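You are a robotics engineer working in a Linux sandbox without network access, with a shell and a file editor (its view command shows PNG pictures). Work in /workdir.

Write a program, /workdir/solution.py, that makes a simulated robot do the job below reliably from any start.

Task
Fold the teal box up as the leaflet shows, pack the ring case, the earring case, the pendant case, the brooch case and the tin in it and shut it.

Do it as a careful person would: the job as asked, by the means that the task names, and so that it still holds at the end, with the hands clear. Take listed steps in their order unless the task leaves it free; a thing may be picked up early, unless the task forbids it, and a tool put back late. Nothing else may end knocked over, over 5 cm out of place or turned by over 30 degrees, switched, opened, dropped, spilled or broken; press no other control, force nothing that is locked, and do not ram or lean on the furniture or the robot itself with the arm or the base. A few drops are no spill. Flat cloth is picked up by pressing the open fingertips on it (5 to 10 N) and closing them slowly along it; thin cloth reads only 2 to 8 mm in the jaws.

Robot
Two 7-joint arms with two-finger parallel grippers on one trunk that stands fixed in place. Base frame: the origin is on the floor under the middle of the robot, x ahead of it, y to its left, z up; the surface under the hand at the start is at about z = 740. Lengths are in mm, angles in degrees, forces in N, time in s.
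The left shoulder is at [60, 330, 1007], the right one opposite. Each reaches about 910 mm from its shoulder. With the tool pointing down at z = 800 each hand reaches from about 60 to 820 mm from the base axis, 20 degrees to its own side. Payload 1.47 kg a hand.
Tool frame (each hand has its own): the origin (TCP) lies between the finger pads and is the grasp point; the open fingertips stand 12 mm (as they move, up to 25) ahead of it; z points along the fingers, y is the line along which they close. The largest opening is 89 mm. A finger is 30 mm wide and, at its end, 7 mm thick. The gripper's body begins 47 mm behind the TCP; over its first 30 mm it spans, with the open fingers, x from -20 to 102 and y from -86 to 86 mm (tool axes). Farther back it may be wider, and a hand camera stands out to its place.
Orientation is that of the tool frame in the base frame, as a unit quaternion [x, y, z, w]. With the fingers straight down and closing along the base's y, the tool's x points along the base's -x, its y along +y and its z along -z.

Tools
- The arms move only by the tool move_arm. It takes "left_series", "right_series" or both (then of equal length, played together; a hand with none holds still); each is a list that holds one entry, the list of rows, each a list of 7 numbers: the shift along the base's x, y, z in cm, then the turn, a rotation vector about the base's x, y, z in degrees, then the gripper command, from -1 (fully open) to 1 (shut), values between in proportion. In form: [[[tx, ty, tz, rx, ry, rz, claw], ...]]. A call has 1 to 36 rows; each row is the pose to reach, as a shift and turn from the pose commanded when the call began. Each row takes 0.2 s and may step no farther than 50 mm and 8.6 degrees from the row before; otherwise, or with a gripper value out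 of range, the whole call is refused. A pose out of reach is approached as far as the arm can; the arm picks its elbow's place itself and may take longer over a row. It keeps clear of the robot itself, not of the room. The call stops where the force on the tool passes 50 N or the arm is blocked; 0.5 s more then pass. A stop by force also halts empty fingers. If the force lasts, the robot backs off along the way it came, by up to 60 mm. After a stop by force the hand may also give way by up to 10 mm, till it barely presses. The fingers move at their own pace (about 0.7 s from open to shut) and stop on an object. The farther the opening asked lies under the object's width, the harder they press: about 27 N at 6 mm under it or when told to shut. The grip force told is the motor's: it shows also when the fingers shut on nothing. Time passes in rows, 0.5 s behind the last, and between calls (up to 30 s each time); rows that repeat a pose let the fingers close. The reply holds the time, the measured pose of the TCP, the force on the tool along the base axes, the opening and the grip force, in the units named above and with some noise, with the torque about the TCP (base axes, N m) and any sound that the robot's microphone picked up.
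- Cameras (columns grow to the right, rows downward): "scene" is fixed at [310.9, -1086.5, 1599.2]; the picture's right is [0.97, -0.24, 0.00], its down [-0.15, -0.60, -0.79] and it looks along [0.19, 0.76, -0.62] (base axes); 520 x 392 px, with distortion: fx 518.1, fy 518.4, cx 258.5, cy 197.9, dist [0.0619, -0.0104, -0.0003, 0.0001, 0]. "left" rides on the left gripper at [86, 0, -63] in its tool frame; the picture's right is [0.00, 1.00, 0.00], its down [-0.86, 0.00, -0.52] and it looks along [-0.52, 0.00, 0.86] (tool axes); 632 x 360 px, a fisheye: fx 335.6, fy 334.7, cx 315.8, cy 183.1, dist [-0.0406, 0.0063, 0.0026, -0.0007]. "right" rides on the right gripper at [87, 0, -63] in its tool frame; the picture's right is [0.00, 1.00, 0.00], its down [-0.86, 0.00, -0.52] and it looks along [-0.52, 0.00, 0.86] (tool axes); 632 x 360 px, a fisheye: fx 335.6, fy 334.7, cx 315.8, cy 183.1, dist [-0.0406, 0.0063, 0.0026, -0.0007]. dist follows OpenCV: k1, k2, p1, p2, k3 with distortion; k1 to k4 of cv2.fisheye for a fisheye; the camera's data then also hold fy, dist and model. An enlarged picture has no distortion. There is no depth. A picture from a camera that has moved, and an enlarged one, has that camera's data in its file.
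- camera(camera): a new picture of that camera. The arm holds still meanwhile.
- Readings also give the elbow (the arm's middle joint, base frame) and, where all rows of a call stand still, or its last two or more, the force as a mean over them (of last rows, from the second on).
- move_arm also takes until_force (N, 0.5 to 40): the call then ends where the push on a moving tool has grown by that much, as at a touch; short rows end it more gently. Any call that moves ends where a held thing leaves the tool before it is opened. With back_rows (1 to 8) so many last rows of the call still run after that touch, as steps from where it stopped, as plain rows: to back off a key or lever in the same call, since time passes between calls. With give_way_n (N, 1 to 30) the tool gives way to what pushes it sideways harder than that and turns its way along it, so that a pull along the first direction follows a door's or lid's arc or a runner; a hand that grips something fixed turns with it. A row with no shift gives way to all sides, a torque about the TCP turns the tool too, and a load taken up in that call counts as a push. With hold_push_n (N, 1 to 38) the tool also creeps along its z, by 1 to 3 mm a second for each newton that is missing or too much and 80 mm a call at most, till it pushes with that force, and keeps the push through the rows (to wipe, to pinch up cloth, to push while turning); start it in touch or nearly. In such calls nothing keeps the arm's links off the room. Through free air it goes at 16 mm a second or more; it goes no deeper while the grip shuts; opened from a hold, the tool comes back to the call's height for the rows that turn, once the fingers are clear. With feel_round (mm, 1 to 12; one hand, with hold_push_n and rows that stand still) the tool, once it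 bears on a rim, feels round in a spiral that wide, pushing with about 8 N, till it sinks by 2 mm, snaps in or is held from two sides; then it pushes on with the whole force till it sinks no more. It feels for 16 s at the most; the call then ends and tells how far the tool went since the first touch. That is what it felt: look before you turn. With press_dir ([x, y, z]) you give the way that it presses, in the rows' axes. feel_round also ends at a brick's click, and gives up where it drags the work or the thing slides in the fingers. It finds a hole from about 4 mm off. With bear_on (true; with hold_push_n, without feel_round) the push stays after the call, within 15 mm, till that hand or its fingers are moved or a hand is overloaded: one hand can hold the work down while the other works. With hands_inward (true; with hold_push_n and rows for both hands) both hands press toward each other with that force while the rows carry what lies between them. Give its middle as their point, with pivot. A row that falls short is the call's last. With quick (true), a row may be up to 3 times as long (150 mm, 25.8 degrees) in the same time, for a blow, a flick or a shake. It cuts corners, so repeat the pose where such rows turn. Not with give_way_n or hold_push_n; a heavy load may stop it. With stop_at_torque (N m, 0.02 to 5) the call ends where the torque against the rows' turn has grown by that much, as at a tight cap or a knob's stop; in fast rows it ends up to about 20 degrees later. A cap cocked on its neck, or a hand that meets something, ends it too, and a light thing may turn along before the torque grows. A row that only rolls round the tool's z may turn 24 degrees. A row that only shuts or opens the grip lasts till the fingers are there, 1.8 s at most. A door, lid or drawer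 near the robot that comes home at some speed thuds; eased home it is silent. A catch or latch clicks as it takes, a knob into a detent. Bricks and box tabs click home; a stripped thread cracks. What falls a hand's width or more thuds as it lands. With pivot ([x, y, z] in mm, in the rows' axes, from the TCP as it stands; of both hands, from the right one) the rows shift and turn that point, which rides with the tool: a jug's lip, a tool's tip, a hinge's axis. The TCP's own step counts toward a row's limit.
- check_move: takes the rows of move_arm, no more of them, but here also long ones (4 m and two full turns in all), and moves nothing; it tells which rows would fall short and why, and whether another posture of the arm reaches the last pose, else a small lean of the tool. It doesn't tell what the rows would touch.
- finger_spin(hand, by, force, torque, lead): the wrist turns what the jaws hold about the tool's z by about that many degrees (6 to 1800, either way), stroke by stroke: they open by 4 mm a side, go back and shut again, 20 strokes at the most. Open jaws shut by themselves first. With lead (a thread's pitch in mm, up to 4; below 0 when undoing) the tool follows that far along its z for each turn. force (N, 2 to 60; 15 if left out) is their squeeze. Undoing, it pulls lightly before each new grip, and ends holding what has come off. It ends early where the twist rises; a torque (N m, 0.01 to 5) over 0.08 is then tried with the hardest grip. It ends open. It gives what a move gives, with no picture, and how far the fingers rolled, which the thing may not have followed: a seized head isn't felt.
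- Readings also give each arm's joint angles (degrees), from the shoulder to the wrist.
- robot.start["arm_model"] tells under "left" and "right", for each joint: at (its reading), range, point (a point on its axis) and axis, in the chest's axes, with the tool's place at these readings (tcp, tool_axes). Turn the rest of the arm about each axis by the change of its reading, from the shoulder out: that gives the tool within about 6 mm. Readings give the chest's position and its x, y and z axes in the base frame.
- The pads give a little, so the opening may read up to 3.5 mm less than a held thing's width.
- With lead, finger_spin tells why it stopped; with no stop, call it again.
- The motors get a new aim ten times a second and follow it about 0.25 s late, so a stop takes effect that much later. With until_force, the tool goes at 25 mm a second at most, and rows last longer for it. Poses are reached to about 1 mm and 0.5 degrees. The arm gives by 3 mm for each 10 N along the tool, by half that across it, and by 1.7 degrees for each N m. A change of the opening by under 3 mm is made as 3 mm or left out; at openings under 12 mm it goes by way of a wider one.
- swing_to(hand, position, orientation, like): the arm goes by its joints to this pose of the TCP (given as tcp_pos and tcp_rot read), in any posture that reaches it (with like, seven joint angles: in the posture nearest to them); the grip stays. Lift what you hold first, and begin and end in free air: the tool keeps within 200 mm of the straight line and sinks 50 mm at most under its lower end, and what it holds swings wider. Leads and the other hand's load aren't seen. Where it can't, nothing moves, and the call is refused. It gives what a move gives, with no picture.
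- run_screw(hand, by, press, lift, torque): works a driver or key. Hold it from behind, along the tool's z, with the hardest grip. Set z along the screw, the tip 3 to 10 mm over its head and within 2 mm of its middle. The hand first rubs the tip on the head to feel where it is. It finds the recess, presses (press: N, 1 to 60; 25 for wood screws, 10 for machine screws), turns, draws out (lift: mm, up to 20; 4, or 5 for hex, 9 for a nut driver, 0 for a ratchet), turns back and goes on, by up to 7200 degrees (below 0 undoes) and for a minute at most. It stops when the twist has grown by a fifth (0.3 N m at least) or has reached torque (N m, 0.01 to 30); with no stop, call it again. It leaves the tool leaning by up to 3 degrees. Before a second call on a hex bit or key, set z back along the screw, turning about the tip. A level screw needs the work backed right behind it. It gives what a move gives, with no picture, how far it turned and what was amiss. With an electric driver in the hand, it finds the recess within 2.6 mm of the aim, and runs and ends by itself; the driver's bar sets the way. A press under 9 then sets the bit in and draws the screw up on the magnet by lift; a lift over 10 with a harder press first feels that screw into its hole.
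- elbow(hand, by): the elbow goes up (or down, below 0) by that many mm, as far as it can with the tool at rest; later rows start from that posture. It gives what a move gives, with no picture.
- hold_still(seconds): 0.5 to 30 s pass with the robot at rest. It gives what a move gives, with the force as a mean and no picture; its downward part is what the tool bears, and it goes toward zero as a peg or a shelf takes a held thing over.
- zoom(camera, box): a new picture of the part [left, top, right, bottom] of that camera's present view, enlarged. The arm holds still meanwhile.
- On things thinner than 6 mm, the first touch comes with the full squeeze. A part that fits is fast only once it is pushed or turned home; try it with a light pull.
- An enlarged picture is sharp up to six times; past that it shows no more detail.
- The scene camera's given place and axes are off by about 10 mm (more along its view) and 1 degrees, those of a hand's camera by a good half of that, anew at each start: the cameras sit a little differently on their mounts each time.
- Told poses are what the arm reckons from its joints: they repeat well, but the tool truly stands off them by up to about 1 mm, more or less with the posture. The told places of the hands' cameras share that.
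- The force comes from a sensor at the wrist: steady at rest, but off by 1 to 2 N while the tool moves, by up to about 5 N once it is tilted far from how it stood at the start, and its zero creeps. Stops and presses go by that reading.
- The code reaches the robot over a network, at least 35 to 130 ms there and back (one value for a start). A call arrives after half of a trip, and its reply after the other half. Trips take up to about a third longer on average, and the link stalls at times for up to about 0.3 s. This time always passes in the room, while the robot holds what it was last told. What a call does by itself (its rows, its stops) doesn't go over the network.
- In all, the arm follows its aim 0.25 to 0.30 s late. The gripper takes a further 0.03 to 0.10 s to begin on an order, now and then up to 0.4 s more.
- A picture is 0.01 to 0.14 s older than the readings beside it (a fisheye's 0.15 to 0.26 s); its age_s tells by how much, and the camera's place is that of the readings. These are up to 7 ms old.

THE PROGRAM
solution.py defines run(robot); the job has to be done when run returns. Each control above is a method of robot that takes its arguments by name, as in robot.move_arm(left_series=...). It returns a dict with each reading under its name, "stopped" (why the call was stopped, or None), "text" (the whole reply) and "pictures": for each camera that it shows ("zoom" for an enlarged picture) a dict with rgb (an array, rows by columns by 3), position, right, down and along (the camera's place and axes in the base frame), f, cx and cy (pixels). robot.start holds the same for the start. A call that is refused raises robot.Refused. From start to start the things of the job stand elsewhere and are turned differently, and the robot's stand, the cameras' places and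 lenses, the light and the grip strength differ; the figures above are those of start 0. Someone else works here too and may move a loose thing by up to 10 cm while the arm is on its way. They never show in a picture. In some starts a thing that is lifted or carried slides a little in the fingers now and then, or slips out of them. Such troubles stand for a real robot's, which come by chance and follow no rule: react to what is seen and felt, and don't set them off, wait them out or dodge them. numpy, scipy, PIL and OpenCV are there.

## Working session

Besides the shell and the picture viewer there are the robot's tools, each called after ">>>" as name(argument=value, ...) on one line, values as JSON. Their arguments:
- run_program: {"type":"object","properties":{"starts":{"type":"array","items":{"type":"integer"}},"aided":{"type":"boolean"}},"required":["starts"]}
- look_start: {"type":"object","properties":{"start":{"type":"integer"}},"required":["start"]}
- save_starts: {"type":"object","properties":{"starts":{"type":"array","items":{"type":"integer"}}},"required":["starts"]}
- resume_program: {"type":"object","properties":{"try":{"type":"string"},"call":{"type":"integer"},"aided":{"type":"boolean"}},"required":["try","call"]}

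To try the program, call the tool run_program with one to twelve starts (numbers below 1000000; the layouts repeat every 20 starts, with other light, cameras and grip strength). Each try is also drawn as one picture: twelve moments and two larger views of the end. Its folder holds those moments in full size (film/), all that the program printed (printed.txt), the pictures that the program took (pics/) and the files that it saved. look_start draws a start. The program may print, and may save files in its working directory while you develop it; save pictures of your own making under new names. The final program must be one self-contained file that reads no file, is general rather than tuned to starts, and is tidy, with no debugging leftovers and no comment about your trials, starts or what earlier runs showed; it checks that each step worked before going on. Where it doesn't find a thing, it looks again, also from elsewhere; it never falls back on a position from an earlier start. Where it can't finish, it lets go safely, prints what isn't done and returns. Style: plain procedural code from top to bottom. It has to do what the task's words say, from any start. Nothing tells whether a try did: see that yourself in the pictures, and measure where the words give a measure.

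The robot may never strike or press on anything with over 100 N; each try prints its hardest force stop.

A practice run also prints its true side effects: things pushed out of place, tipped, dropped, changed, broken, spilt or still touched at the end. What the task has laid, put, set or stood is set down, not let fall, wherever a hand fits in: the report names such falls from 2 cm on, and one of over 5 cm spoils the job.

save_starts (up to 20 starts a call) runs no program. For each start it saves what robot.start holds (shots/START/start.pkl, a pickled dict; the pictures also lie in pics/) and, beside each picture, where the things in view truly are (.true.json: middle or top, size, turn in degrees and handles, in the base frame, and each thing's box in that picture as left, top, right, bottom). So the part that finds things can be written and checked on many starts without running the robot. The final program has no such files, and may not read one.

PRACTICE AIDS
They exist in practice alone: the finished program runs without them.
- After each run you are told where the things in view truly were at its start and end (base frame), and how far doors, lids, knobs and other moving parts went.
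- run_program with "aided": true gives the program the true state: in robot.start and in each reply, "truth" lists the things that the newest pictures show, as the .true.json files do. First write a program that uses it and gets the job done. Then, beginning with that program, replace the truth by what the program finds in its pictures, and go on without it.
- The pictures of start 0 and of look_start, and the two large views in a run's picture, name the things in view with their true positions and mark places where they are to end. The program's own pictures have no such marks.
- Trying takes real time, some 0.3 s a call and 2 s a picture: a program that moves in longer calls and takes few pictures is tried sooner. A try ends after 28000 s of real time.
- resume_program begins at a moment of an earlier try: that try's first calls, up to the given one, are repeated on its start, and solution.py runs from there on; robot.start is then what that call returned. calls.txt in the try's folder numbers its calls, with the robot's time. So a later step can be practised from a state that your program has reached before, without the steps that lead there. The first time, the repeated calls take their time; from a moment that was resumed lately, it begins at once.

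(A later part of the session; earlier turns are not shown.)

```bash
cd /workdir; cat src/c_vision.py
```

```text
# ---------------------------------------------------------------- seeing

TIP_FROM_CAMERA = vec(0, 18.2, 112)     # the end of the shut fingers, in a hand camera's axes

WOOD_HUE = 0.17 - 0.38j                 # a hue is log(red / green) + 1j * log(blue / green)
HUES = {"wood": 0, "teal": -0.75 + 0.35j, "ring case": 0.25 + 0.85j, "earring case": 0.55 + 0.38j,
        "pendant case": -0.28 + 0.68j, "brooch case": -0.15 + 0.33j, "tin": -0.42j}     # less the wood's
SIZES = {"ring case": (46, 46, 32), "earring case": (55, 42, 26), "pendant case": (70, 46, 26),
         "brooch case": (50, 50, 28), "tin": (47, 47, 24)}
TIN_LID = 8                             # below its yellow lid the tin mirrors the table


def colours(rgb):
    return cv2.GaussianBlur(rgb.astype(np.float32), (0, 0), 0.7).transpose(2, 0, 1)


def grow(mask, radius):
    return cv2.dilate(mask.astype(np.uint8), cv2.getStructuringElement(cv2.MORPH_ELLIPSE, (2 * radius + 1,) * 2)) > 0


def distance_to(mask):
    return cv2.distanceTransform((~mask).astype(np.uint8), cv2.DIST_L2, cv2.DIST_MASK_PRECISE)


def read_picture(hand, picture):
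    """Sort the pixels by colour. "edge" and "rim" are signed distances from the card's edge and from
    the bare ground's, in pictures of twice the size."""
    view = dict(picture, hand=hand, axes=np.column_stack([picture[key] for key in ("right", "down", "along")]))
    r, g, b = colours(cv2.resize(picture["rgb"], None, fx=2, fy=2, interpolation=cv2.INTER_CUBIC)).clip(0) + 3
    hue = np.log(r / g) + 1j * np.log(b / g)
    plain = (abs(hue - WOOD_HUE) < 0.2) & (g > 45)
    hue -= np.median(hue[plain].real) + 1j * np.median(hue[plain].imag) if plain.sum() > 5000 else WOOD_HUE
    kind = np.argmin([abs(hue - known) for known in HUES.values()], axis=0)
    masks = {name: kind == index for index, name in enumerate(HUES)}
    masks["wood"] &= (abs(hue) < 0.13) & (g > 35) & (g > 0.5 * cv2.dilate(g * masks["wood"], np.ones((41, 41))))
    teal = masks["teal"] = (hue.real < -0.4) & grow(~grow(~masks["teal"] | (hue.real > -0.6), 1), 5)
    to_ground = distance_to(grow(~grow(~masks["wood"], 1), 6) & ~teal)
    view["edge"] = np.where(teal, 0.5 - to_ground, distance_to(teal) - 0.5) / 2
    view["edge"][to_ground > distance_to(~teal) + 2] = np.nan
    ground = ~grow(~grow(masks["wood"] | teal, 2), 2)
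    blobs = cv2.connectedComponents(np.pad(np.uint8(~ground), 1, constant_values=1))[1]
    masks["brooch case"] &= (blobs != blobs[0, 0])[1:-1, 1:-1]
    view["rim"] = np.where(ground, distance_to(~ground) - 0.5, 0.5 - distance_to(ground)) / 2
    return {**view, **{name: mask[::2, ::2] for name, mask in masks.items()}}


def look(hand):
    return read_picture(hand, command("camera", camera=hand)["pictures"][hand])


def camera_pose(view, mount):
    """The camera's place and axes, put right by the shift and turn found for its mount."""
    return view["position"] + view["axes"] @ mount[:3], view["axes"] @ turn(mount[3:])


def project(view, points, mount=None):
    place, axes = camera_pose(view, S["mount"][view["hand"]] if mount is None else mount)
    x, y, z = np.moveaxis((points - place) @ axes, -1, 0)
    radius = np.hypot(x, y) + 1e-9
    angle = np.arctan2(radius, z)
    scale = angle * np.polyval([*view["dist"][::-1], 1], np.minimum(angle, 1.4) ** 2) / radius
    return np.stack([view["cx"] + view["f"] * x * scale, view["cy"] + view["fy"] * y * scale], axis=-1)


def sample(image, pixels, outside=0.0):
    return map_coordinates(image, np.moveaxis(pixels, -1, 0)[::-1], float, order=1, cval=outside)


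def panel_pixels(view, pose, angles, mount=None):
    """Each panel's rim in the picture, on the face that is turned to the camera."""
    faces = []
    for name, (R, shift_) in panel_frames(angles).items():
        points = to_base(RIMS[name] @ R.T + shift_, pose)
        normal = box_axes(pose[2]) @ R[:, 2]
        faces.append(points + normal * CARD / 2 * np.sign(normal @ (view["position"] - points[0])))
    return project(view, np.vstack(faces), mount)


def silhouette(view, pixels):
    mask = np.zeros(view["teal"].shape, np.uint8)
    for face in np.split(pixels, np.cumsum([len(points) for points in RIMS.values()])[:-1]):
        cv2.fillPoly(mask, [np.round(face * 8).astype(np.int32)], 1, shift=3)
    return mask > 0


def fingertip_pixel(views):
    """Where the shut fingers end in the pictures of one hand: they are what stays dark in all of them."""
    bright = np.max([colours(view["rgb"]).mean(axis=0) for view in views], axis=0)[160:300, 250:380]
    dark = bright < np.median(bright[-10:, 50:80]) + 35
    top = np.flatnonzero(dark.sum(axis=1) < 18).max(initial=0) + 1
    return vec(250 + np.nonzero(dark[top + 4:top + 14])[1].mean(), 159.5 + top)


def fit_box(views, slack, tips=(), scales=(12, 6, 3, 2, 1, 1)):
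    """Lay the model's outline on the card's edges in the pictures.

    Refines the box's pose and the folds named in slack (name: degrees that it may be off); with tips
    (for each hand a view and its fingertip's pixel) also the cameras' mounts.
    Returns the share of the visible outline that lies on an edge.
    """
    start = np.r_[S["box"], [S["angles"][name] for name in slack], S["mount"]["left"], S["mount"]["right"]]
    spread = np.r_[20, 20, 5, list(slack.values()), [5, 5, 5, 0.6, 0.6, 0.6] * len(tips)]

    def unpack(x):
        return x[:3], {**S["angles"], **dict(zip(slack, x[3:]))}, {"left": x[-12:-6], "right": x[-6:]}

    def outline(x):
        pose, angles, mounts = unpack(x)
        return [panel_pixels(view, pose, angles, mounts[view["hand"]]) for view in views]

    def misses(x, outer):
        mounts = unpack(x)[2]
        return np.concatenate(
            [project(view, view["position"] + view["axes"] @ TIP_FROM_CAMERA, mounts[view["hand"]]) - pixel
             for view, pixel in tips] +
            [sample(view["edge"], 2 * pixels[chosen] + 0.5, np.nan)
             for view, pixels, chosen in zip(views, outline(x), outer)])

    x = start.copy()
    steps = np.eye(len(x))[:len(spread)] * np.clip(spread / 8, 0.1, 0.5)[:, None]
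    steps[2] /= 3
    for scale in scales:
        outer = [sample(grow(~grow(silhouette(view, pixels), 2), 3), pixels) > 0.2
                 for view, pixels in zip(views, outline(x))]
        miss = misses(x, outer)
        slopes = np.column_stack([(misses(x + step, outer) - misses(x - step, outer)) / (2 * step.sum())
                                  for step in steps])
        seen = np.isfinite(miss + slopes.sum(axis=1))
        miss, slopes = miss[seen], slopes[seen]
        weights = 0.5 / (1 + (miss / scale) ** 2) ** 2
        weights[:2 * len(tips)] = 10
        x[:len(spread)] -= np.linalg.solve(slopes.T * weights @ slopes + np.diag(spread ** -2.0),
                                           slopes.T * weights @ miss + (x - start)[:len(spread)] / spread ** 2)
    S["box"], S["angles"], S["mount"] = unpack(x)
    return np.sum(abs(miss) < 2) / max(len(miss), 30)


def search_box(views, reach, turns):
    """Coarse search round the present pose: for each turn the pose that puts most card on teal and least
    on wood, the best first."""
    points = np.vstack([(0.9 * RIMS[name][::4] + 0.1 * RIMS[name].mean(axis=0)) @ R.T + shift_
                        for name, (R, shift_) in panel_frames(S["angles"]).items()])
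    span = np.arange(-reach, reach + 1, 12.0)
    shifts = vec(*[(x, y, 0) for x in span for y in span])
    best = []
    for yaw in S["box"][2] + turns:
        placed = to_base(points, (*S["box"][:2], yaw)) + shifts[:, None]
        score = sum(sample(view["teal"] - 2.0 * view["wood"], project(view, placed)).sum(axis=1) for view in views)
        best.append((score.max(), *(S["box"][:2] + shifts[score.argmax(), :2]), yaw))
    return vec(*sorted(best, reverse=True))[:, 1:]


def table_map(views, key, height=0.0):
    """In how many of the views each cell of the table shows this kind of pixel."""
    return sum(sample(view[key], project(view, CELLS + UP * height)) > 0.5 for view in views)


def find_blank(views):
    """Find the flat blank, and with it how the hand cameras sit on their mounts."""
    count, blobs, sizes, _ = cv2.connectedComponentsWithStats((table_map(views, "teal") > 0).astype(np.uint8))
    if count < 2:
        return False
    blank = CELLS[blobs == 1 + sizes[1:, cv2.CC_STAT_AREA].argmax()]
    S["mirror"], S["box"] = 1, vec(*blank.mean(axis=0)[:2], 0)
    S["box"] = search_box(views, 84, np.arange(0, 360, 8))[0]
    if abs(wrap(S["box"][2])) > 90:
        S["mirror"] = -1
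    S["box"][2] = wrap(2 * S["box"][2]) / 2
    fit_box(views, {}, scales=(20, 12, 8))
    own = [[view for view in views if view["hand"] == hand] for hand in SIDE]
    return fit_box(views, {}, [(group[0], fingertip_pixel(group)) for group in own]) > 0.7


def item_outline(name, size):
    """Points round a thing's foot and the outward normals there, as complex numbers."""
    if name == "tin":
        normals = np.exp(2j * np.pi * np.arange(24) / 24)
        return normals * size[0] / 2, normals
    normals = np.repeat([1, 1j, -1, -1j], 6)
    points = normals * (1 + 1j * np.tile(np.linspace(-0.75, 0.75, 6), 4))
    return (points.real * size[0] + 1j * points.imag * size[1]) / 2, normals


def item_match(views, name, size, poses, floor, blur):
    """For each pose (x, y, yaw), in how many views' worth the thing's outline lies on the ground's rim."""
    points, normals = item_outline(name, size)
    spin = np.exp(1j * np.radians(poses[:, 2:]))
    points, normals = points * spin + poses[:, :1] + 1j * poses[:, 1:2], normals * spin
    total = 0
    for view in views:
        facing = ((complex(*view["position"][:2]) - points) / normals).real > 0
        heights = floor + np.where(facing, size[2] - TIN_LID if name == "tin" else 0, size[2])
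        pixels = project(view, np.stack([points.real, points.imag, heights], axis=-1))
        total += np.mean(1 / (1 + (sample(view["rim"], 2 * pixels + 0.5, 99) / blur) ** 4), axis=1)
    return total


def ground_under(place):
    """The height of the table here, or of the card that lies on it."""
    return TABLE + CARD * (sample(footprint(), cell_of(vec(*place[:2])[None])[:, ::-1])[0] > 0.5)


def find_item(views, name, size, where):
    """Look for a thing on the cells marked in where. Returns how well it fits and its pose."""
    coloured = cv2.blur(np.float32(table_map(views, name, size[2]) * where), (7, 7))
    best = 0, None
    for _ in range(4):
        seed = CELLS[np.unravel_index(coloured.argmax(), coloured.shape)]
        if coloured.max() < 0.4:
            break
        coloured[np.linalg.norm(CELLS - seed, axis=-1) < 45] = 0
        pose, floor = vec(*seed[:2], 0), ground_under(seed)
        for step, spin, turns, blur in ((6, 15, 6, 5), (2, 4, 4, 3), (0.6, 1.2, 4, 2)):
            poses = pose + np.mgrid[-4:5, -4:5, -turns:turns + 1].reshape(3, -1).T * (step, step, spin)
            match = item_match(views, name, size, poses, floor, blur)
            pose = poses[match.argmax()]
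        if match.max() > best[0]:
            best = match.max(), pose
    return best


def footprint():
    """The cells of the table that the box covers."""
    mask = np.zeros(CELLS.shape[:2], np.uint8)
    for name, (R, shift_) in panel_frames(S["angles"]).items():
        cv2.fillPoly(mask, [cell_of(to_base(RIMS[name] @ R.T + shift_))[:, ::-1].round().astype(np.int32)], 1)
    return mask > 0


def cell_of(points):
    return (points[..., :2] - CELLS[0, 0, :2]) / CELL


def map_table(views):
    """Note where the table begins, where the five things lie, and which cells hold anything else."""
    wood, box = table_map(views, "wood") > 0, grow(footprint(), 2)
    _, blobs, sizes, _ = cv2.connectedComponentsWithStats(np.uint8(~grow(~wood & ~box, 3)))
    top = blobs == 1 + sizes[1:, cv2.CC_STAT_AREA].argmax()
    columns = np.flatnonzero(top.any(axis=0) & (abs(CELLS[0, :, 1]) < 450))
    slope, offset = siegelslopes(top.argmax(axis=0)[columns] - 3, columns)
    rows, columns = np.indices(top.shape)
    S["table"] = rows > slope * columns + offset
    for _ in SIZES:
        if len(find_items(views, [name for name in SIZES if name not in S["items"]], 1.2)) == 0:
            break
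    S["clutter"] = ~wood & ~box & (rows > slope * columns + offset + 2) & ~item_cells(S["items"], 22)


def item_cells(names, margin=0):
    """The cells of the table under these things."""
    cells = np.zeros(CELLS.shape[:2], bool)
    for name in names:
        (x, y, yaw), size = S["items"][name], S["sizes"][name]
        offset = ((CELLS[..., 0] - x) + 1j * (CELLS[..., 1] - y)) / complex(*cs(yaw))
        cells |= (abs(offset.real) < size[0] / 2 + margin) & (abs(offset.imag) < size[1] / 2 + margin)
    return cells


def find_items(views, names, needed, reach=np.inf, tumbled=False):
    """Find these things, within reach of where they last lay. The black one comes last, since the
    shadows on the others look like it. Returns the names of those that were found."""
    found = []
    for name in sorted(names, key=lambda name: name == "brooch case"):
        where = S["table"] & ~item_cells(S["items"].keys() - {name}, 12 * (name == "brooch case"))
        if name in S["items"]:
            where &= np.linalg.norm(CELLS[..., :2] - S["items"][name][:2], axis=-1) < reach
        a, b, c = SIZES[name]
        sizes = [(a, b, c), (a, c, b), (b, c, a)] if tumbled and name != "tin" else [S["sizes"][name]]
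        (score, pose), size = max(((find_item(views, name, size, where), size) for size in sizes), key=lambda fit: fit[0][0])
        log('    item', name, round(score, 2), pose, size)
        if score > needed:
            S["items"][name], S["sizes"][name] = pose, size
            found.append(name)
    return found


def agreement(views, pose, angles):
    """How many more teal pixels than wooden ones the box covers with these folds."""
    masks = [silhouette(view, panel_pixels(view, pose, angles)) for view in views]
    return sum(int(view["teal"][mask].sum()) - int(view["wood"][mask].sum()) for view, mask in zip(views, masks))


def follow_box(views):
    """Bring the box's pose and its loose folds up to date. Returns whether the model fits the pictures."""
    slack = {name: 4 for name, angle in S["angles"].items() if angle not in (0, 90)}
    box, angles = S["box"], S["angles"]

    def fit_from(pose):
        S["box"], S["angles"] = pose, angles
        share = fit_box(views, slack)
        return share, S["box"], S["angles"]

    share, *state = fit_from(box)
    if share < 0.62:
        S["box"], S["angles"] = box, angles
        for pose in search_box(views, 120, np.arange(-40, 41, 5))[:8]:
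            found, *candidate = fit_from(pose)
            if found > share and agreement(views, *candidate) > agreement(views, *state):
                share, state = found, candidate
    log('    share', round(share, 2))
    S["box"], S["angles"] = state if share > 0.5 else (box, angles)
    return share > 0.5


def locate(options=()):
    """Look at the box with both hands' cameras. Options are ways that it may now be folded; of those
    that fit the pictures, the one nearest to what is expected is taken."""
    views = [look(hand) for hand in SIDE]
    if options:
        expected = S["angles"]
        S["angles"] = max((expected | option for option in [{}, *options]), key=lambda angles: (
            agreement(views, S["box"], angles) - 15 * sum(abs(angles[name] - expected[name]) for name in angles)))
    if follow_box(views):
        return views
    free = [hand for hand in SIDE if hand not in S["load"] and tip(hand)[2] > 100]
    for hand in free:
        shift(hand, 120 * UP, step=35)
        views.append(look(hand))
        shift(hand, -120 * UP, step=35)
    if not follow_box(views):
        raise Failed("the box was lost from sight")
    return views
```

```bash
cd /workdir; cat src/d_hands.py
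```

```text
# ---------------------------------------------------------------- hands at the box
# An attitude is the way that the fingers point and the side that the camera is on, both in the box frame.

U, V = vec(1, 0, 0), vec(0, 1, 0)
GIVE = vec(0.6, 0.6, 0.35)      # how far the arm gives for each newton
HOVER = 115                     # height of the fingertips that clears the walls


def leaning(u, v, camera):
    return vec(u, v, -1), camera


def at(point, attitude, gap=0):
    """The waypoint that puts the fingertips at this point of the box frame."""
    axes = frame(along(attitude[0]), along(attitude[1]))
    return to_base(point) - finger_length(gap) * axes[:, 2], axes, gap


def tip(hand):
    position, axes = measured(hand)
    return to_box(position + finger_length(opening(hand)) * axes[:, 2])


def force(hand):
    return (raw_force(hand) - S["zero"][hand]) @ box_axes(S["box"][2])


def nudge(hand, by, **options):
    return shift(hand, along(by), **options)


def wrist_roll(hand, position, axes):
    """Bearing of the wrist from the shoulder, and of the camera from that line."""
    out = bearing((position - 200 * axes[:, 2] - shoulder(hand)).T)
    return out, wrap(bearing(axes[:, 0]) - out)


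def travel(hand, waypoint):
    """Go up, across and down to a place in free air."""
    (p0, R0, _), (p1, R1, gap) = S["aim"][hand], waypoint
    top = TABLE + HOVER + 55
    if p0[2] < top - 15:
        move(hand, (vec(*p0[:2], top), R0, None), step=35)
    if np.linalg.norm((p1 - p0)[:2]) > 25 or abs(R1 - R0).max() > 0.25:
        swing(hand, vec(*p1[:2], max(p1[2], top)), R1)
    move(hand, waypoint, step=35)
    tare(hand)


def lower(hand, waypoint, limit=7):
    """Go down where nothing should be in the way."""
    if not move(hand, waypoint, step=5, until_force=limit):
        raise Failed("the fingers met something on their way down")
    tare(hand)


def bear(hand, wanted, tries=4):
    """Push until the card pushes back with this force."""
    for _ in range(tries):
        missing = wanted - force(hand)
        if abs(missing).max() < 3:
            return
        nudge(hand, -missing * GIVE - 2 * UP * (force(hand)[2] < 1))


def let_go(hand):
    """Take the load off, and lift the fingertips clear of the walls."""
    position, axes = measured(hand)
    S["load"].pop(hand, None)
    move(hand, (position + 2 * UP, axes, None), (None, None, None), (None, None, None),
         (position + max(HOVER - tip(hand)[2], 10) * UP, axes, None))
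    tare(hand)


def hold(hand, spot, attitude, preload=(0, 0), load=33):
    """Press the card to the table at this spot, braced the way that the other hand will push."""
    for _ in range(3):
        travel(hand, at((*spot, HOVER), attitude))
        locate()
        low = CARD + abs(S["aim"][hand][1][2, :2]) @ (15, 7)
        move(hand, at((*spot, HOVER), attitude), at((*spot, 80), attitude))
        if move(hand, at((*spot, low + 2), attitude), step=5, until_force=7):
            tare(hand)
            for share, tries in ((0.15, 2), (0.45, 1), (0.75, 1), (1, 3)):
                bear(hand, share * vec(*preload, load), tries)
            locate()
            if np.linalg.norm(tip(hand)[:2] - spot) < 14 and force(hand)[2] > 0.7 * load:
                S["load"][hand] = vec(*preload, load)
                return
        let_go(hand)
    raise Failed("the box could not be held down")


def steady(hand, spot, attitude, preload=(0, 0), load=33):
    """Have this hand, and no other, hold the box down there."""
    if hand in S["load"] and np.linalg.norm(tip(hand)[:2] - spot) < 14 and force(hand)[2] > 0.6 * load:
        return
    for holder in list(S["load"]):
        let_go(holder)
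    stand_back(other(hand))
    hold(hand, spot, attitude, preload, load)


def strain(hand, position, axes):
    """By how much a pose lies outside what the arm does well."""
    distance = stretch(hand, position + 25 * axes[:, 2], axes[:, 2])
    return (np.maximum(REACH[0] - distance, 0) + np.maximum(distance - REACH[1], 0)
            + 3 * np.maximum(abs(wrist_roll(hand, position, axes)[1]) - 160, 0))


def room_round(cells):
    """For each cell of the table its distance from the marked ones, below zero inside them."""
    return CELL * (distance_to(cells) - distance_to(~cells))


def short_of(room, points, wanted):
    return np.maximum(wanted - sample(room, cell_of(points)[..., ::-1]), 0)


def best_place(work):
    """The nearest pose that the box can slide to and where the work (hand, point, attitude, room) can be done."""
    room, inside = room_round(S["clutter"] | item_cells(S["items"], 2)), room_round(~S["table"])
    outline = np.vstack([RIMS[name][::3] @ R.T + shift_ for name, (R, shift_) in panel_frames(S["angles"]).items()])
    span = np.arange(-180, 181, 10.0)
    shifts = vec(*[(x, y, 0) for x in span for y in span])
    best = (np.inf,)
    for spin in range(-45, 46, 3):
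        pose = S["box"] + (0, 0, spin)
        cost = np.linalg.norm(shifts, axis=1) / 20 + abs(spin) / 8
        cost += 8 * (cost > 0) + max(abs(pose[2]) - 20, 0) + 2 * short_of(inside, to_base((0, 0, 0), pose) + shifts, 120)
        for part in (0.25, 0.5, 0.75, 1):
            passing = to_base(outline, S["box"] + (0, 0, part * spin)) + part * shifts[:, None]
            cost += short_of(room, passing, 10).max(axis=1)
        for role, point, attitude, radius in work:
            points = to_base(point, pose) + shifts
            axes = frame(*[box_axes(pose[2]) @ direction for direction in attitude])
            cost += strain(S[role], points - 25 * axes[:, 2], axes) + short_of(room, points, radius)
        best = min(best, (cost.min(), *(pose + shifts[cost.argmin()])))
    return vec(*best[1:])


def slide_box(work):
    """Slide the box, under the fingertips of both hands, to where the work can be done."""
    for _ in range(3):
        goal = best_place(work)
        if np.allclose(goal, S["box"]):
            return
        hold(S["back"], (0, -170), leaning(0, 0, U - V), load=20)
        hold(S["front"], (0, 10), leaning(0, 0, U + V), load=20)
        start, change = to_base((0, 0, 0)), goal - S["box"]
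        steps = [(part * vec(*change[:2], 0), turn(part * change[2] * UP)) for part in np.linspace(0, 1.04, 9)[1:]]
        move_hands({hand: [(start + by + spin @ (position - start), spin @ axes, None) for by, spin in steps]
                    for hand, (position, axes, _) in S["aim"].items()}, step=8)
        S["box"] = goal
        for hand in SIDE:
            let_go(hand)
        clear_hands()
        locate()


def stand_back(hand):
    """Take the hand to its own end of the box, from where its camera sees all of it."""
    way = V if hand == S["front"] else -V
    waypoint = at(S["stand"][hand] * way + 150 * UP, leaning(0, 0, way + 0.4 * U))
    if np.linalg.norm(waypoint[0] - S["aim"][hand][0]) > 20:
        travel(hand, waypoint)


def clear_hands():
    """Take each hand that does not hold the box down out of the way."""
    for hand in SIDE:
        if hand not in S["load"]:
            stand_back(hand)
```

```bash
cd /workdir; cat src/e_fold.py
```

```text
# ---------------------------------------------------------------- folding

PALM_PRESS = leaning(0.85, 0, U)
FRONT_WORK = [("front", (171, 35, 0), leaning(0.07, 0, V), 22), ("back", (-171, -35, 0), leaning(-0.07, 0, -V), 22),
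              *[(role, (su * 160, sv * 125, 14), leaning(0.1 * su, -0.3 * sv, sv * V), 22)
                for su in (1, -1) for role, sv in (("front", 1), ("back", -1))],
              ("front", (0, 215, 0), leaning(0, 0.07, U), 22), ("front", (40, 80, 17), PALM_PRESS, 0),
              ("back", (85, -45, 10), leaning(0.1, 0.2, -V), 0)]
LID_WORK = [("back", (30, -355, 0), leaning(0, -0.07, U), 25), ("back", (30, -400, 0), leaning(0, 1, U), 62),
            ("back", (159, -232, 0), leaning(0.07, 0, -V), 22), ("back", (-159, -232, 0), leaning(-0.07, 0, -V), 22),
            ("front", (55, -215, 0), leaning(0, -0.3, U), 0), ("front", (-55, -215, 0), leaning(0.3, 0, V), 0),
            ("back", (58, 25, 20), leaning(0, 0, U), 0), ("front", (38, -38, 20), leaning(0, 0, V), 0),
            ("front", (0, 88, 32), leaning(0, -1.2, U), 0)]


def ray(out, angle):
    """The direction of a panel that points along out when flat, at this fold angle."""
    return cs(angle)[0] * out + cs(angle)[1] * UP


def half_width(out, attitude):
    """How far the shut fingertips reach from their middle, this way."""
    return 15 if abs(out @ attitude[1]) > 0.5 else 7


def seat(hand, edge, out, attitude, push):
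    """Stand the fingertips on the table by a panel's free edge, and press on the edge."""
    spot = edge + (half_width(out, attitude) + 5) * out
    move(hand, at((*spot[:2], 12), attitude))
    lower(hand, at((*spot[:2], 3), attitude))
    for _ in range(5):
        nudge(hand, -1.2 * UP)
        if force(hand)[2] > 1.5:
            break
    for _ in range(12):
        felt = force(hand)
        if felt @ out > push - 1.5:
            return True
        nudge(hand, -out * np.clip(0.6 * (push - felt @ out), 1, 4) + max(0.25 * (felt[2] - 2), 0) * UP)
    return False


def carry(hand, out, length, first, last, push):
    """Take the edge that the fingertips press on round its crease. Returns whether they still bear on it."""
    start, felt = S["aim"][hand][0], force(hand)
    path = []
    for angle in np.linspace(first, last, 7)[1:]:
        wanted = push * ray(out, angle) - 4 * min(1, (angle - first) / 15) * ray(out, angle + 90)
        path.append((start + along(length * (ray(out, angle) - ray(out, first)) - GIVE * (wanted - felt)), None, None))
    move(hand, *path)
    log('  carry', last, force(hand) @ ray(out, last), -force(hand) @ ray(out, last + 90), tip(hand))
    return np.linalg.norm(force(hand)) > 1.5


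def break_crease(hand, hinge, out, length, attitude):
    """Lift a flat panel by its edge till its crease yields, so that the edge stays off the table."""
    for _ in range(3):
        lifted = seat(hand, hinge + length * out, out, attitude, 15) and carry(hand, out, length, 0, 38, 15)
        position = measured(hand)[0]
        move(hand, (position + along(3 * out), None, None), (position + along(24 * out), None, None), step=7)
        if lifted:
            return
    raise Failed("a panel could not be lifted off the table")


def reach_edge(hand, edge, out, attitude):
    spot = edge + (half_width(out, attitude) + 5) * out
    travel(hand, at(spot + HOVER * UP, attitude))
    lower(hand, at(spot + 20 * UP, attitude))


def lift_panel(hand, name, hinge, out, length, attitude):
    """Raise a panel to 60 degrees."""
    reach_edge(hand, hinge + length * out, out, attitude)
    if S["angles"][name] < 8:
        break_crease(hand, hinge, out, length, attitude)
    if not (seat(hand, hinge + length * out, out, attitude, 6) and carry(hand, out, length, 14, 60, 6)):
        raise Failed("the fingers lost the " + name)


def bend(hand, name, hinge, out, length, attitude, last, limit):
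    """Raise a panel and push it over to the last angle, or till it takes that force; then let it spring back."""
    half = half_width(out, attitude)

    def behind(angle):
        point = (length if angle < 90 else length - 9) * ray(out, angle) + 1.5 * ray(out, angle - 90)
        return at(hinge + point + half * out - 9 * (angle < 90) * UP, attitude)

    if S["angles"][name] < 35:
        lift_panel(hand, name, hinge, out, length, attitude)
    else:
        reach_edge(hand, hinge + length * out, out, attitude)
    move(hand, *[behind(angle) for angle in np.linspace(68, last - 4, 12)])
    for angle in range(last, last + 22, 3):
        move(hand, behind(angle))
        offset = tip(hand) - hinge - half * out
        log('  over', angle, bearing((offset @ out, offset[2])) % 360 - 2, force(hand))
        if bearing((offset @ out, offset[2])) % 360 - 2 > last - 1.5 or np.linalg.norm(force(hand)) > limit:
            break
    clear = behind(100)[0] + along(24 * out + 8 * UP)
    move(hand, *[behind(back) for back in np.linspace(angle, 100, 8)], (clear, None, None), (clear + 60 * UP, None, None), step=8)


def fold(name, least, work, *arguments):
    """Work on a panel till the cameras show that it stands at this angle at least."""
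    for _ in range(4):
        try:
            work(*arguments)
        except Failed as trouble:
            print(f"{name}: {trouble}")
            for hand in SIDE:
                let_go(hand)
        clear_hands()
        locate([{name: angle} for angle in (0, *range(13, 115, 6))])
        if S["angles"][name] >= least:
            return
    raise Failed(f"the {name} would not stay folded")


def fold_side(end):
    su = ENDS[end]
    hand = S["front" if end == "far" else "back"]
    steady(other(hand), (-20 * su, -55 * su), leaning(0, 0.3 * su, -su * V), (-7 * su, 0))
    bend(hand, end + " side", vec(101.5 * su, 35 * su, 1.5), su * U, 58, leaning(0.07 * su, 0, su * V), 147, 15)
    S["angles"][end + " side"] = 84


def fold_ear(end, wall):
    """Sweep an ear round its crease, well into the box, and let it spring back across the wall's place."""
    hand, su, sv = S[wall], ENDS[end], 1 if wall == "front" else -1
    attitude = leaning(0.1 * su, -0.3 * sv, sv * V)
    if wall == "front":
        steady(S["back"], (0, -40), leaning(0, 0.3, -V), (0, -8))
    else:
        steady(S["front"], (20, 55), leaning(0, -0.3, V), (7, 0))

    def path(*points):
        return [at((su * u, sv * v, 14), attitude) for u, v in points]

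    travel(hand, at((su * 163, sv * 124, HOVER), attitude))
    lower(hand, *path((163, 124)))
    move(hand, *path((138, 135), (108, 140), (95, 138), (84, 132), (74, 123), (66, 111), (62, 93), (66, 70), (72, 52)), step=8)
    log('  ear', force(hand))
    back_out = [(64, 78), (60, 108), (56, 128)]
    if wall == "front":
        back_out += [(140, 128), (140, 40), (128, 40), (119, 40), (119, 40), (125, 40), (131, 40), (140, 40)]
    move(hand, *path(*back_out), at((su * back_out[-1][0], sv * back_out[-1][1], HOVER), attitude))
    S["angles"][f"{end} {wall} ear"] = 78


def fold_front():
    """Raise the front wall, roll the inner wall over the ears, and press its tabs into the floor's slots."""
    front, u, attitude = S["front"], 40, leaning(0, 0, U)
    steady(S["back"], (0, -40), leaning(0, 0.3, -V), (0, -8))
    lift_panel(front, "inner wall", vec(u, 145, 1.5), V, 58.5, leaning(0, 0.07, U))
    move(front, *[at((u, v, z), attitude) for v, z in (
        (182, 51), (164, 70), (142, 89), (117, 99), (90, 102), (65, 99), (53, 96), (44, 91))], step=8)
    log('front up', force(front)); peek()
    for inner, outer, z in ((40, 98, 80), (39, 98, 68), (40, 98, 57), (43, 96, 49), (46, 90, 41), (51, 87, 34),
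                            (57, 86, 28), (64, 85, 22), (70, 85, 15), (73, 85, 8)):
        for _ in range(2):
            if move(front, at((u, (inner + outer) / 2, z), attitude, outer - inner), step=6):
                break
        log('roll', inner, z, tip(front), opening(front), force(front)); peek()
    for _ in range(8):
        nudge(front, (0.6 * force(front)[0], 0, -1.5))
        log('sink', tip(front), opening(front), force(front))
        if tip(front)[2] < 4:
            break


def lock_front():
    """Astride the double wall, tilt the hand and press on the wall's top with the palm, while the inner
    finger keeps the tabs over their slots. The hand stays there and holds the box down."""
    front = S["front"]
    move(front, at((40, 78, 16), leaning(0.2, 0, U), 15), at((40, 78, 30), PALM_PRESS, 15), step=5)
    S["heard"] = ""
    for lean in (10, 13, 16):
        for load in (6, 18, 28, 38):
            if S["heard"].count("click") < 2:
                bear(front, vec(0, -lean, load))
                log('press', tip(front), opening(front), force(front)); peek()
    if "click" not in S["heard"]:
        raise Failed("the inner wall's tabs did not click into the floor")
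    for load in (32, 42, 30):
        S["load"][front] = vec(0, 0, load)
        bear(front, S["load"][front])
        log('home', tip(front), opening(front), force(front)); peek()
    S["angles"].update({name: 90 for name in PANELS if "side" in name or "front" in name or name in ("wall top", "inner wall")})


def tuck_ear(hand, end):
    """Press a back ear against its side, so that it springs back no farther than the back wall's place."""
    su = ENDS[end]
    attitude = leaning(0.1 * su, 0.2, -V)

    def path(*points):
        return [at((su * u, -v, 10), attitude) for u, v in points]

    travel(hand, at((su * 60, -120, HOVER), attitude))
    lower(hand, *path((60, 120)))
    move(hand, *path((60, 93), (64, 70), (72, 52), (78, 46)), step=8)
    for u in range(81, 94, 3):
        move(hand, *path((u, 45)))
        log('  tuck', tip(hand), force(hand))
        if -su * force(hand)[0] > 5:
            break
    move(hand, *path((70, 52), (60, 70), (55, 98)), at((su * 55, -98, HOVER), attitude), step=12)
    S["angles"][end + " back ear"] = 98


def pinch_flap(hand):
    """Bend a lip on the flap, slip a finger under it and pinch it."""
    hinge, attitude = vec(30, FLAP_HINGE, 1.5), leaning(0, -0.07, U)
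    reach_edge(hand, hinge - 50 * V, -V, attitude)
    if S["angles"]["flap"] < 8:
        break_crease(hand, hinge, -V, 50, attitude)

    def lower_finger(depth, z, gap):
        return at(hinge + (0, depth - 48.5, z - 1.5) + gap / 2 * unit(V + UP), leaning(0, 1, U), gap)

    move(hand, (S["aim"][hand][0] + 30 * UP, None, None), lower_finger(-10, 45, 30))
    move(hand, lower_finger(-10, 7, 30), step=5, until_force=6)
    tare(hand)
    move(hand, lower_finger(24, 7, 30), *[lower_finger(24, 11, gap) for gap in (24, 18, 12, 6)],
         lower_finger(24, 13, 0), *[(None, None, None)] * 2, step=10)
    for _ in range(2):
        nudge(hand, force(hand) * GIVE + 0.5 * UP)
    log('pinched', tip(hand), opening(hand), force(hand)); peek()
    S["angles"]["flap"] = 44
    if not 1.5 < opening(hand) < 7:
        raise Failed("the flap was not caught")


def pull_up(hand):
    """Raise the back wall by the flap, with the lid drawn taut, and lay it back again."""
    position, axes, _ = S["aim"][hand]
    crease = vec(tip(hand)[0], FLAP_HINGE, 1.5)
    hinge, grip = vec(crease[0], -81.5, 1.5), axes.T @ (position - to_base(crease))
    radius, path = hinge[1] - FLAP_HINGE + 2, [(position, axes, None)]
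    for angle in (6, 14, 24, 36, 50, 64, 76, 84, 90, 95):
        axes = at(crease, leaning(0, np.tan(np.radians(45 - min(angle, 84) / 2)), U))[1]
        path.append((to_base(hinge + radius * ray(-V, angle)) + axes @ grip, axes, None))
        move(hand, path[-1], step=20)
        log('  pull', angle, radius, -force(hand) @ ray(-V, angle), -force(hand) @ ray(-V, angle + 90), opening(hand))
        if opening(hand) < 1.5:
            raise Failed("the flap slipped out of the fingers")
        radius += np.clip(0.5 * (5 + force(hand) @ ray(-V, angle)), -2, 2)
    peek()
    move(hand, *path[-2::-1], step=20)


def raise_back():
    front, back = S["front"], S["back"]
    steady(front, (0, -200), leaning(0, -0.3, U), (0, 7))
    pinch_flap(back)
    let_go(front)
    hold(front, (-40, 0), leaning(0, -0.15, U), load=28)
    pull_up(back)
    let_go(front)
    hold(front, (-55, -215), leaning(0.3, 0, V), (-7, 0))
    position = measured(back)[0] + along(4 * unit(V + UP))
    move(back, (position, None, 12), *[(None, None, None)] * 3, (position + along(40 * unit(UP - V)), None, None))
    S["angles"]["flap"] = 23
    stand_back(back)


def fold_wing(end):
    su = ENDS[end]
    steady(S["front"], (-55 * su, -215), leaning(0.3, 0, V) if end == "far" else leaning(0, -0.3, U), (-7 * su, 0))
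    bend(S["back"], end + " wing", vec(97 * su, -232, 1.5), su * U, 50, leaning(0.07 * su, 0, -V), 171, 8)
    S["angles"][end + " wing"] = 93


def fold_flap():
    steady(S["front"], (0, -160), leaning(0, -0.3, U), (0, 3))
    bend(S["back"], "flap", vec(0, FLAP_HINGE, 1.5), -V, 50, leaning(0, -0.07, -V), 116, 12)
    S["angles"]["flap"] = 66
```

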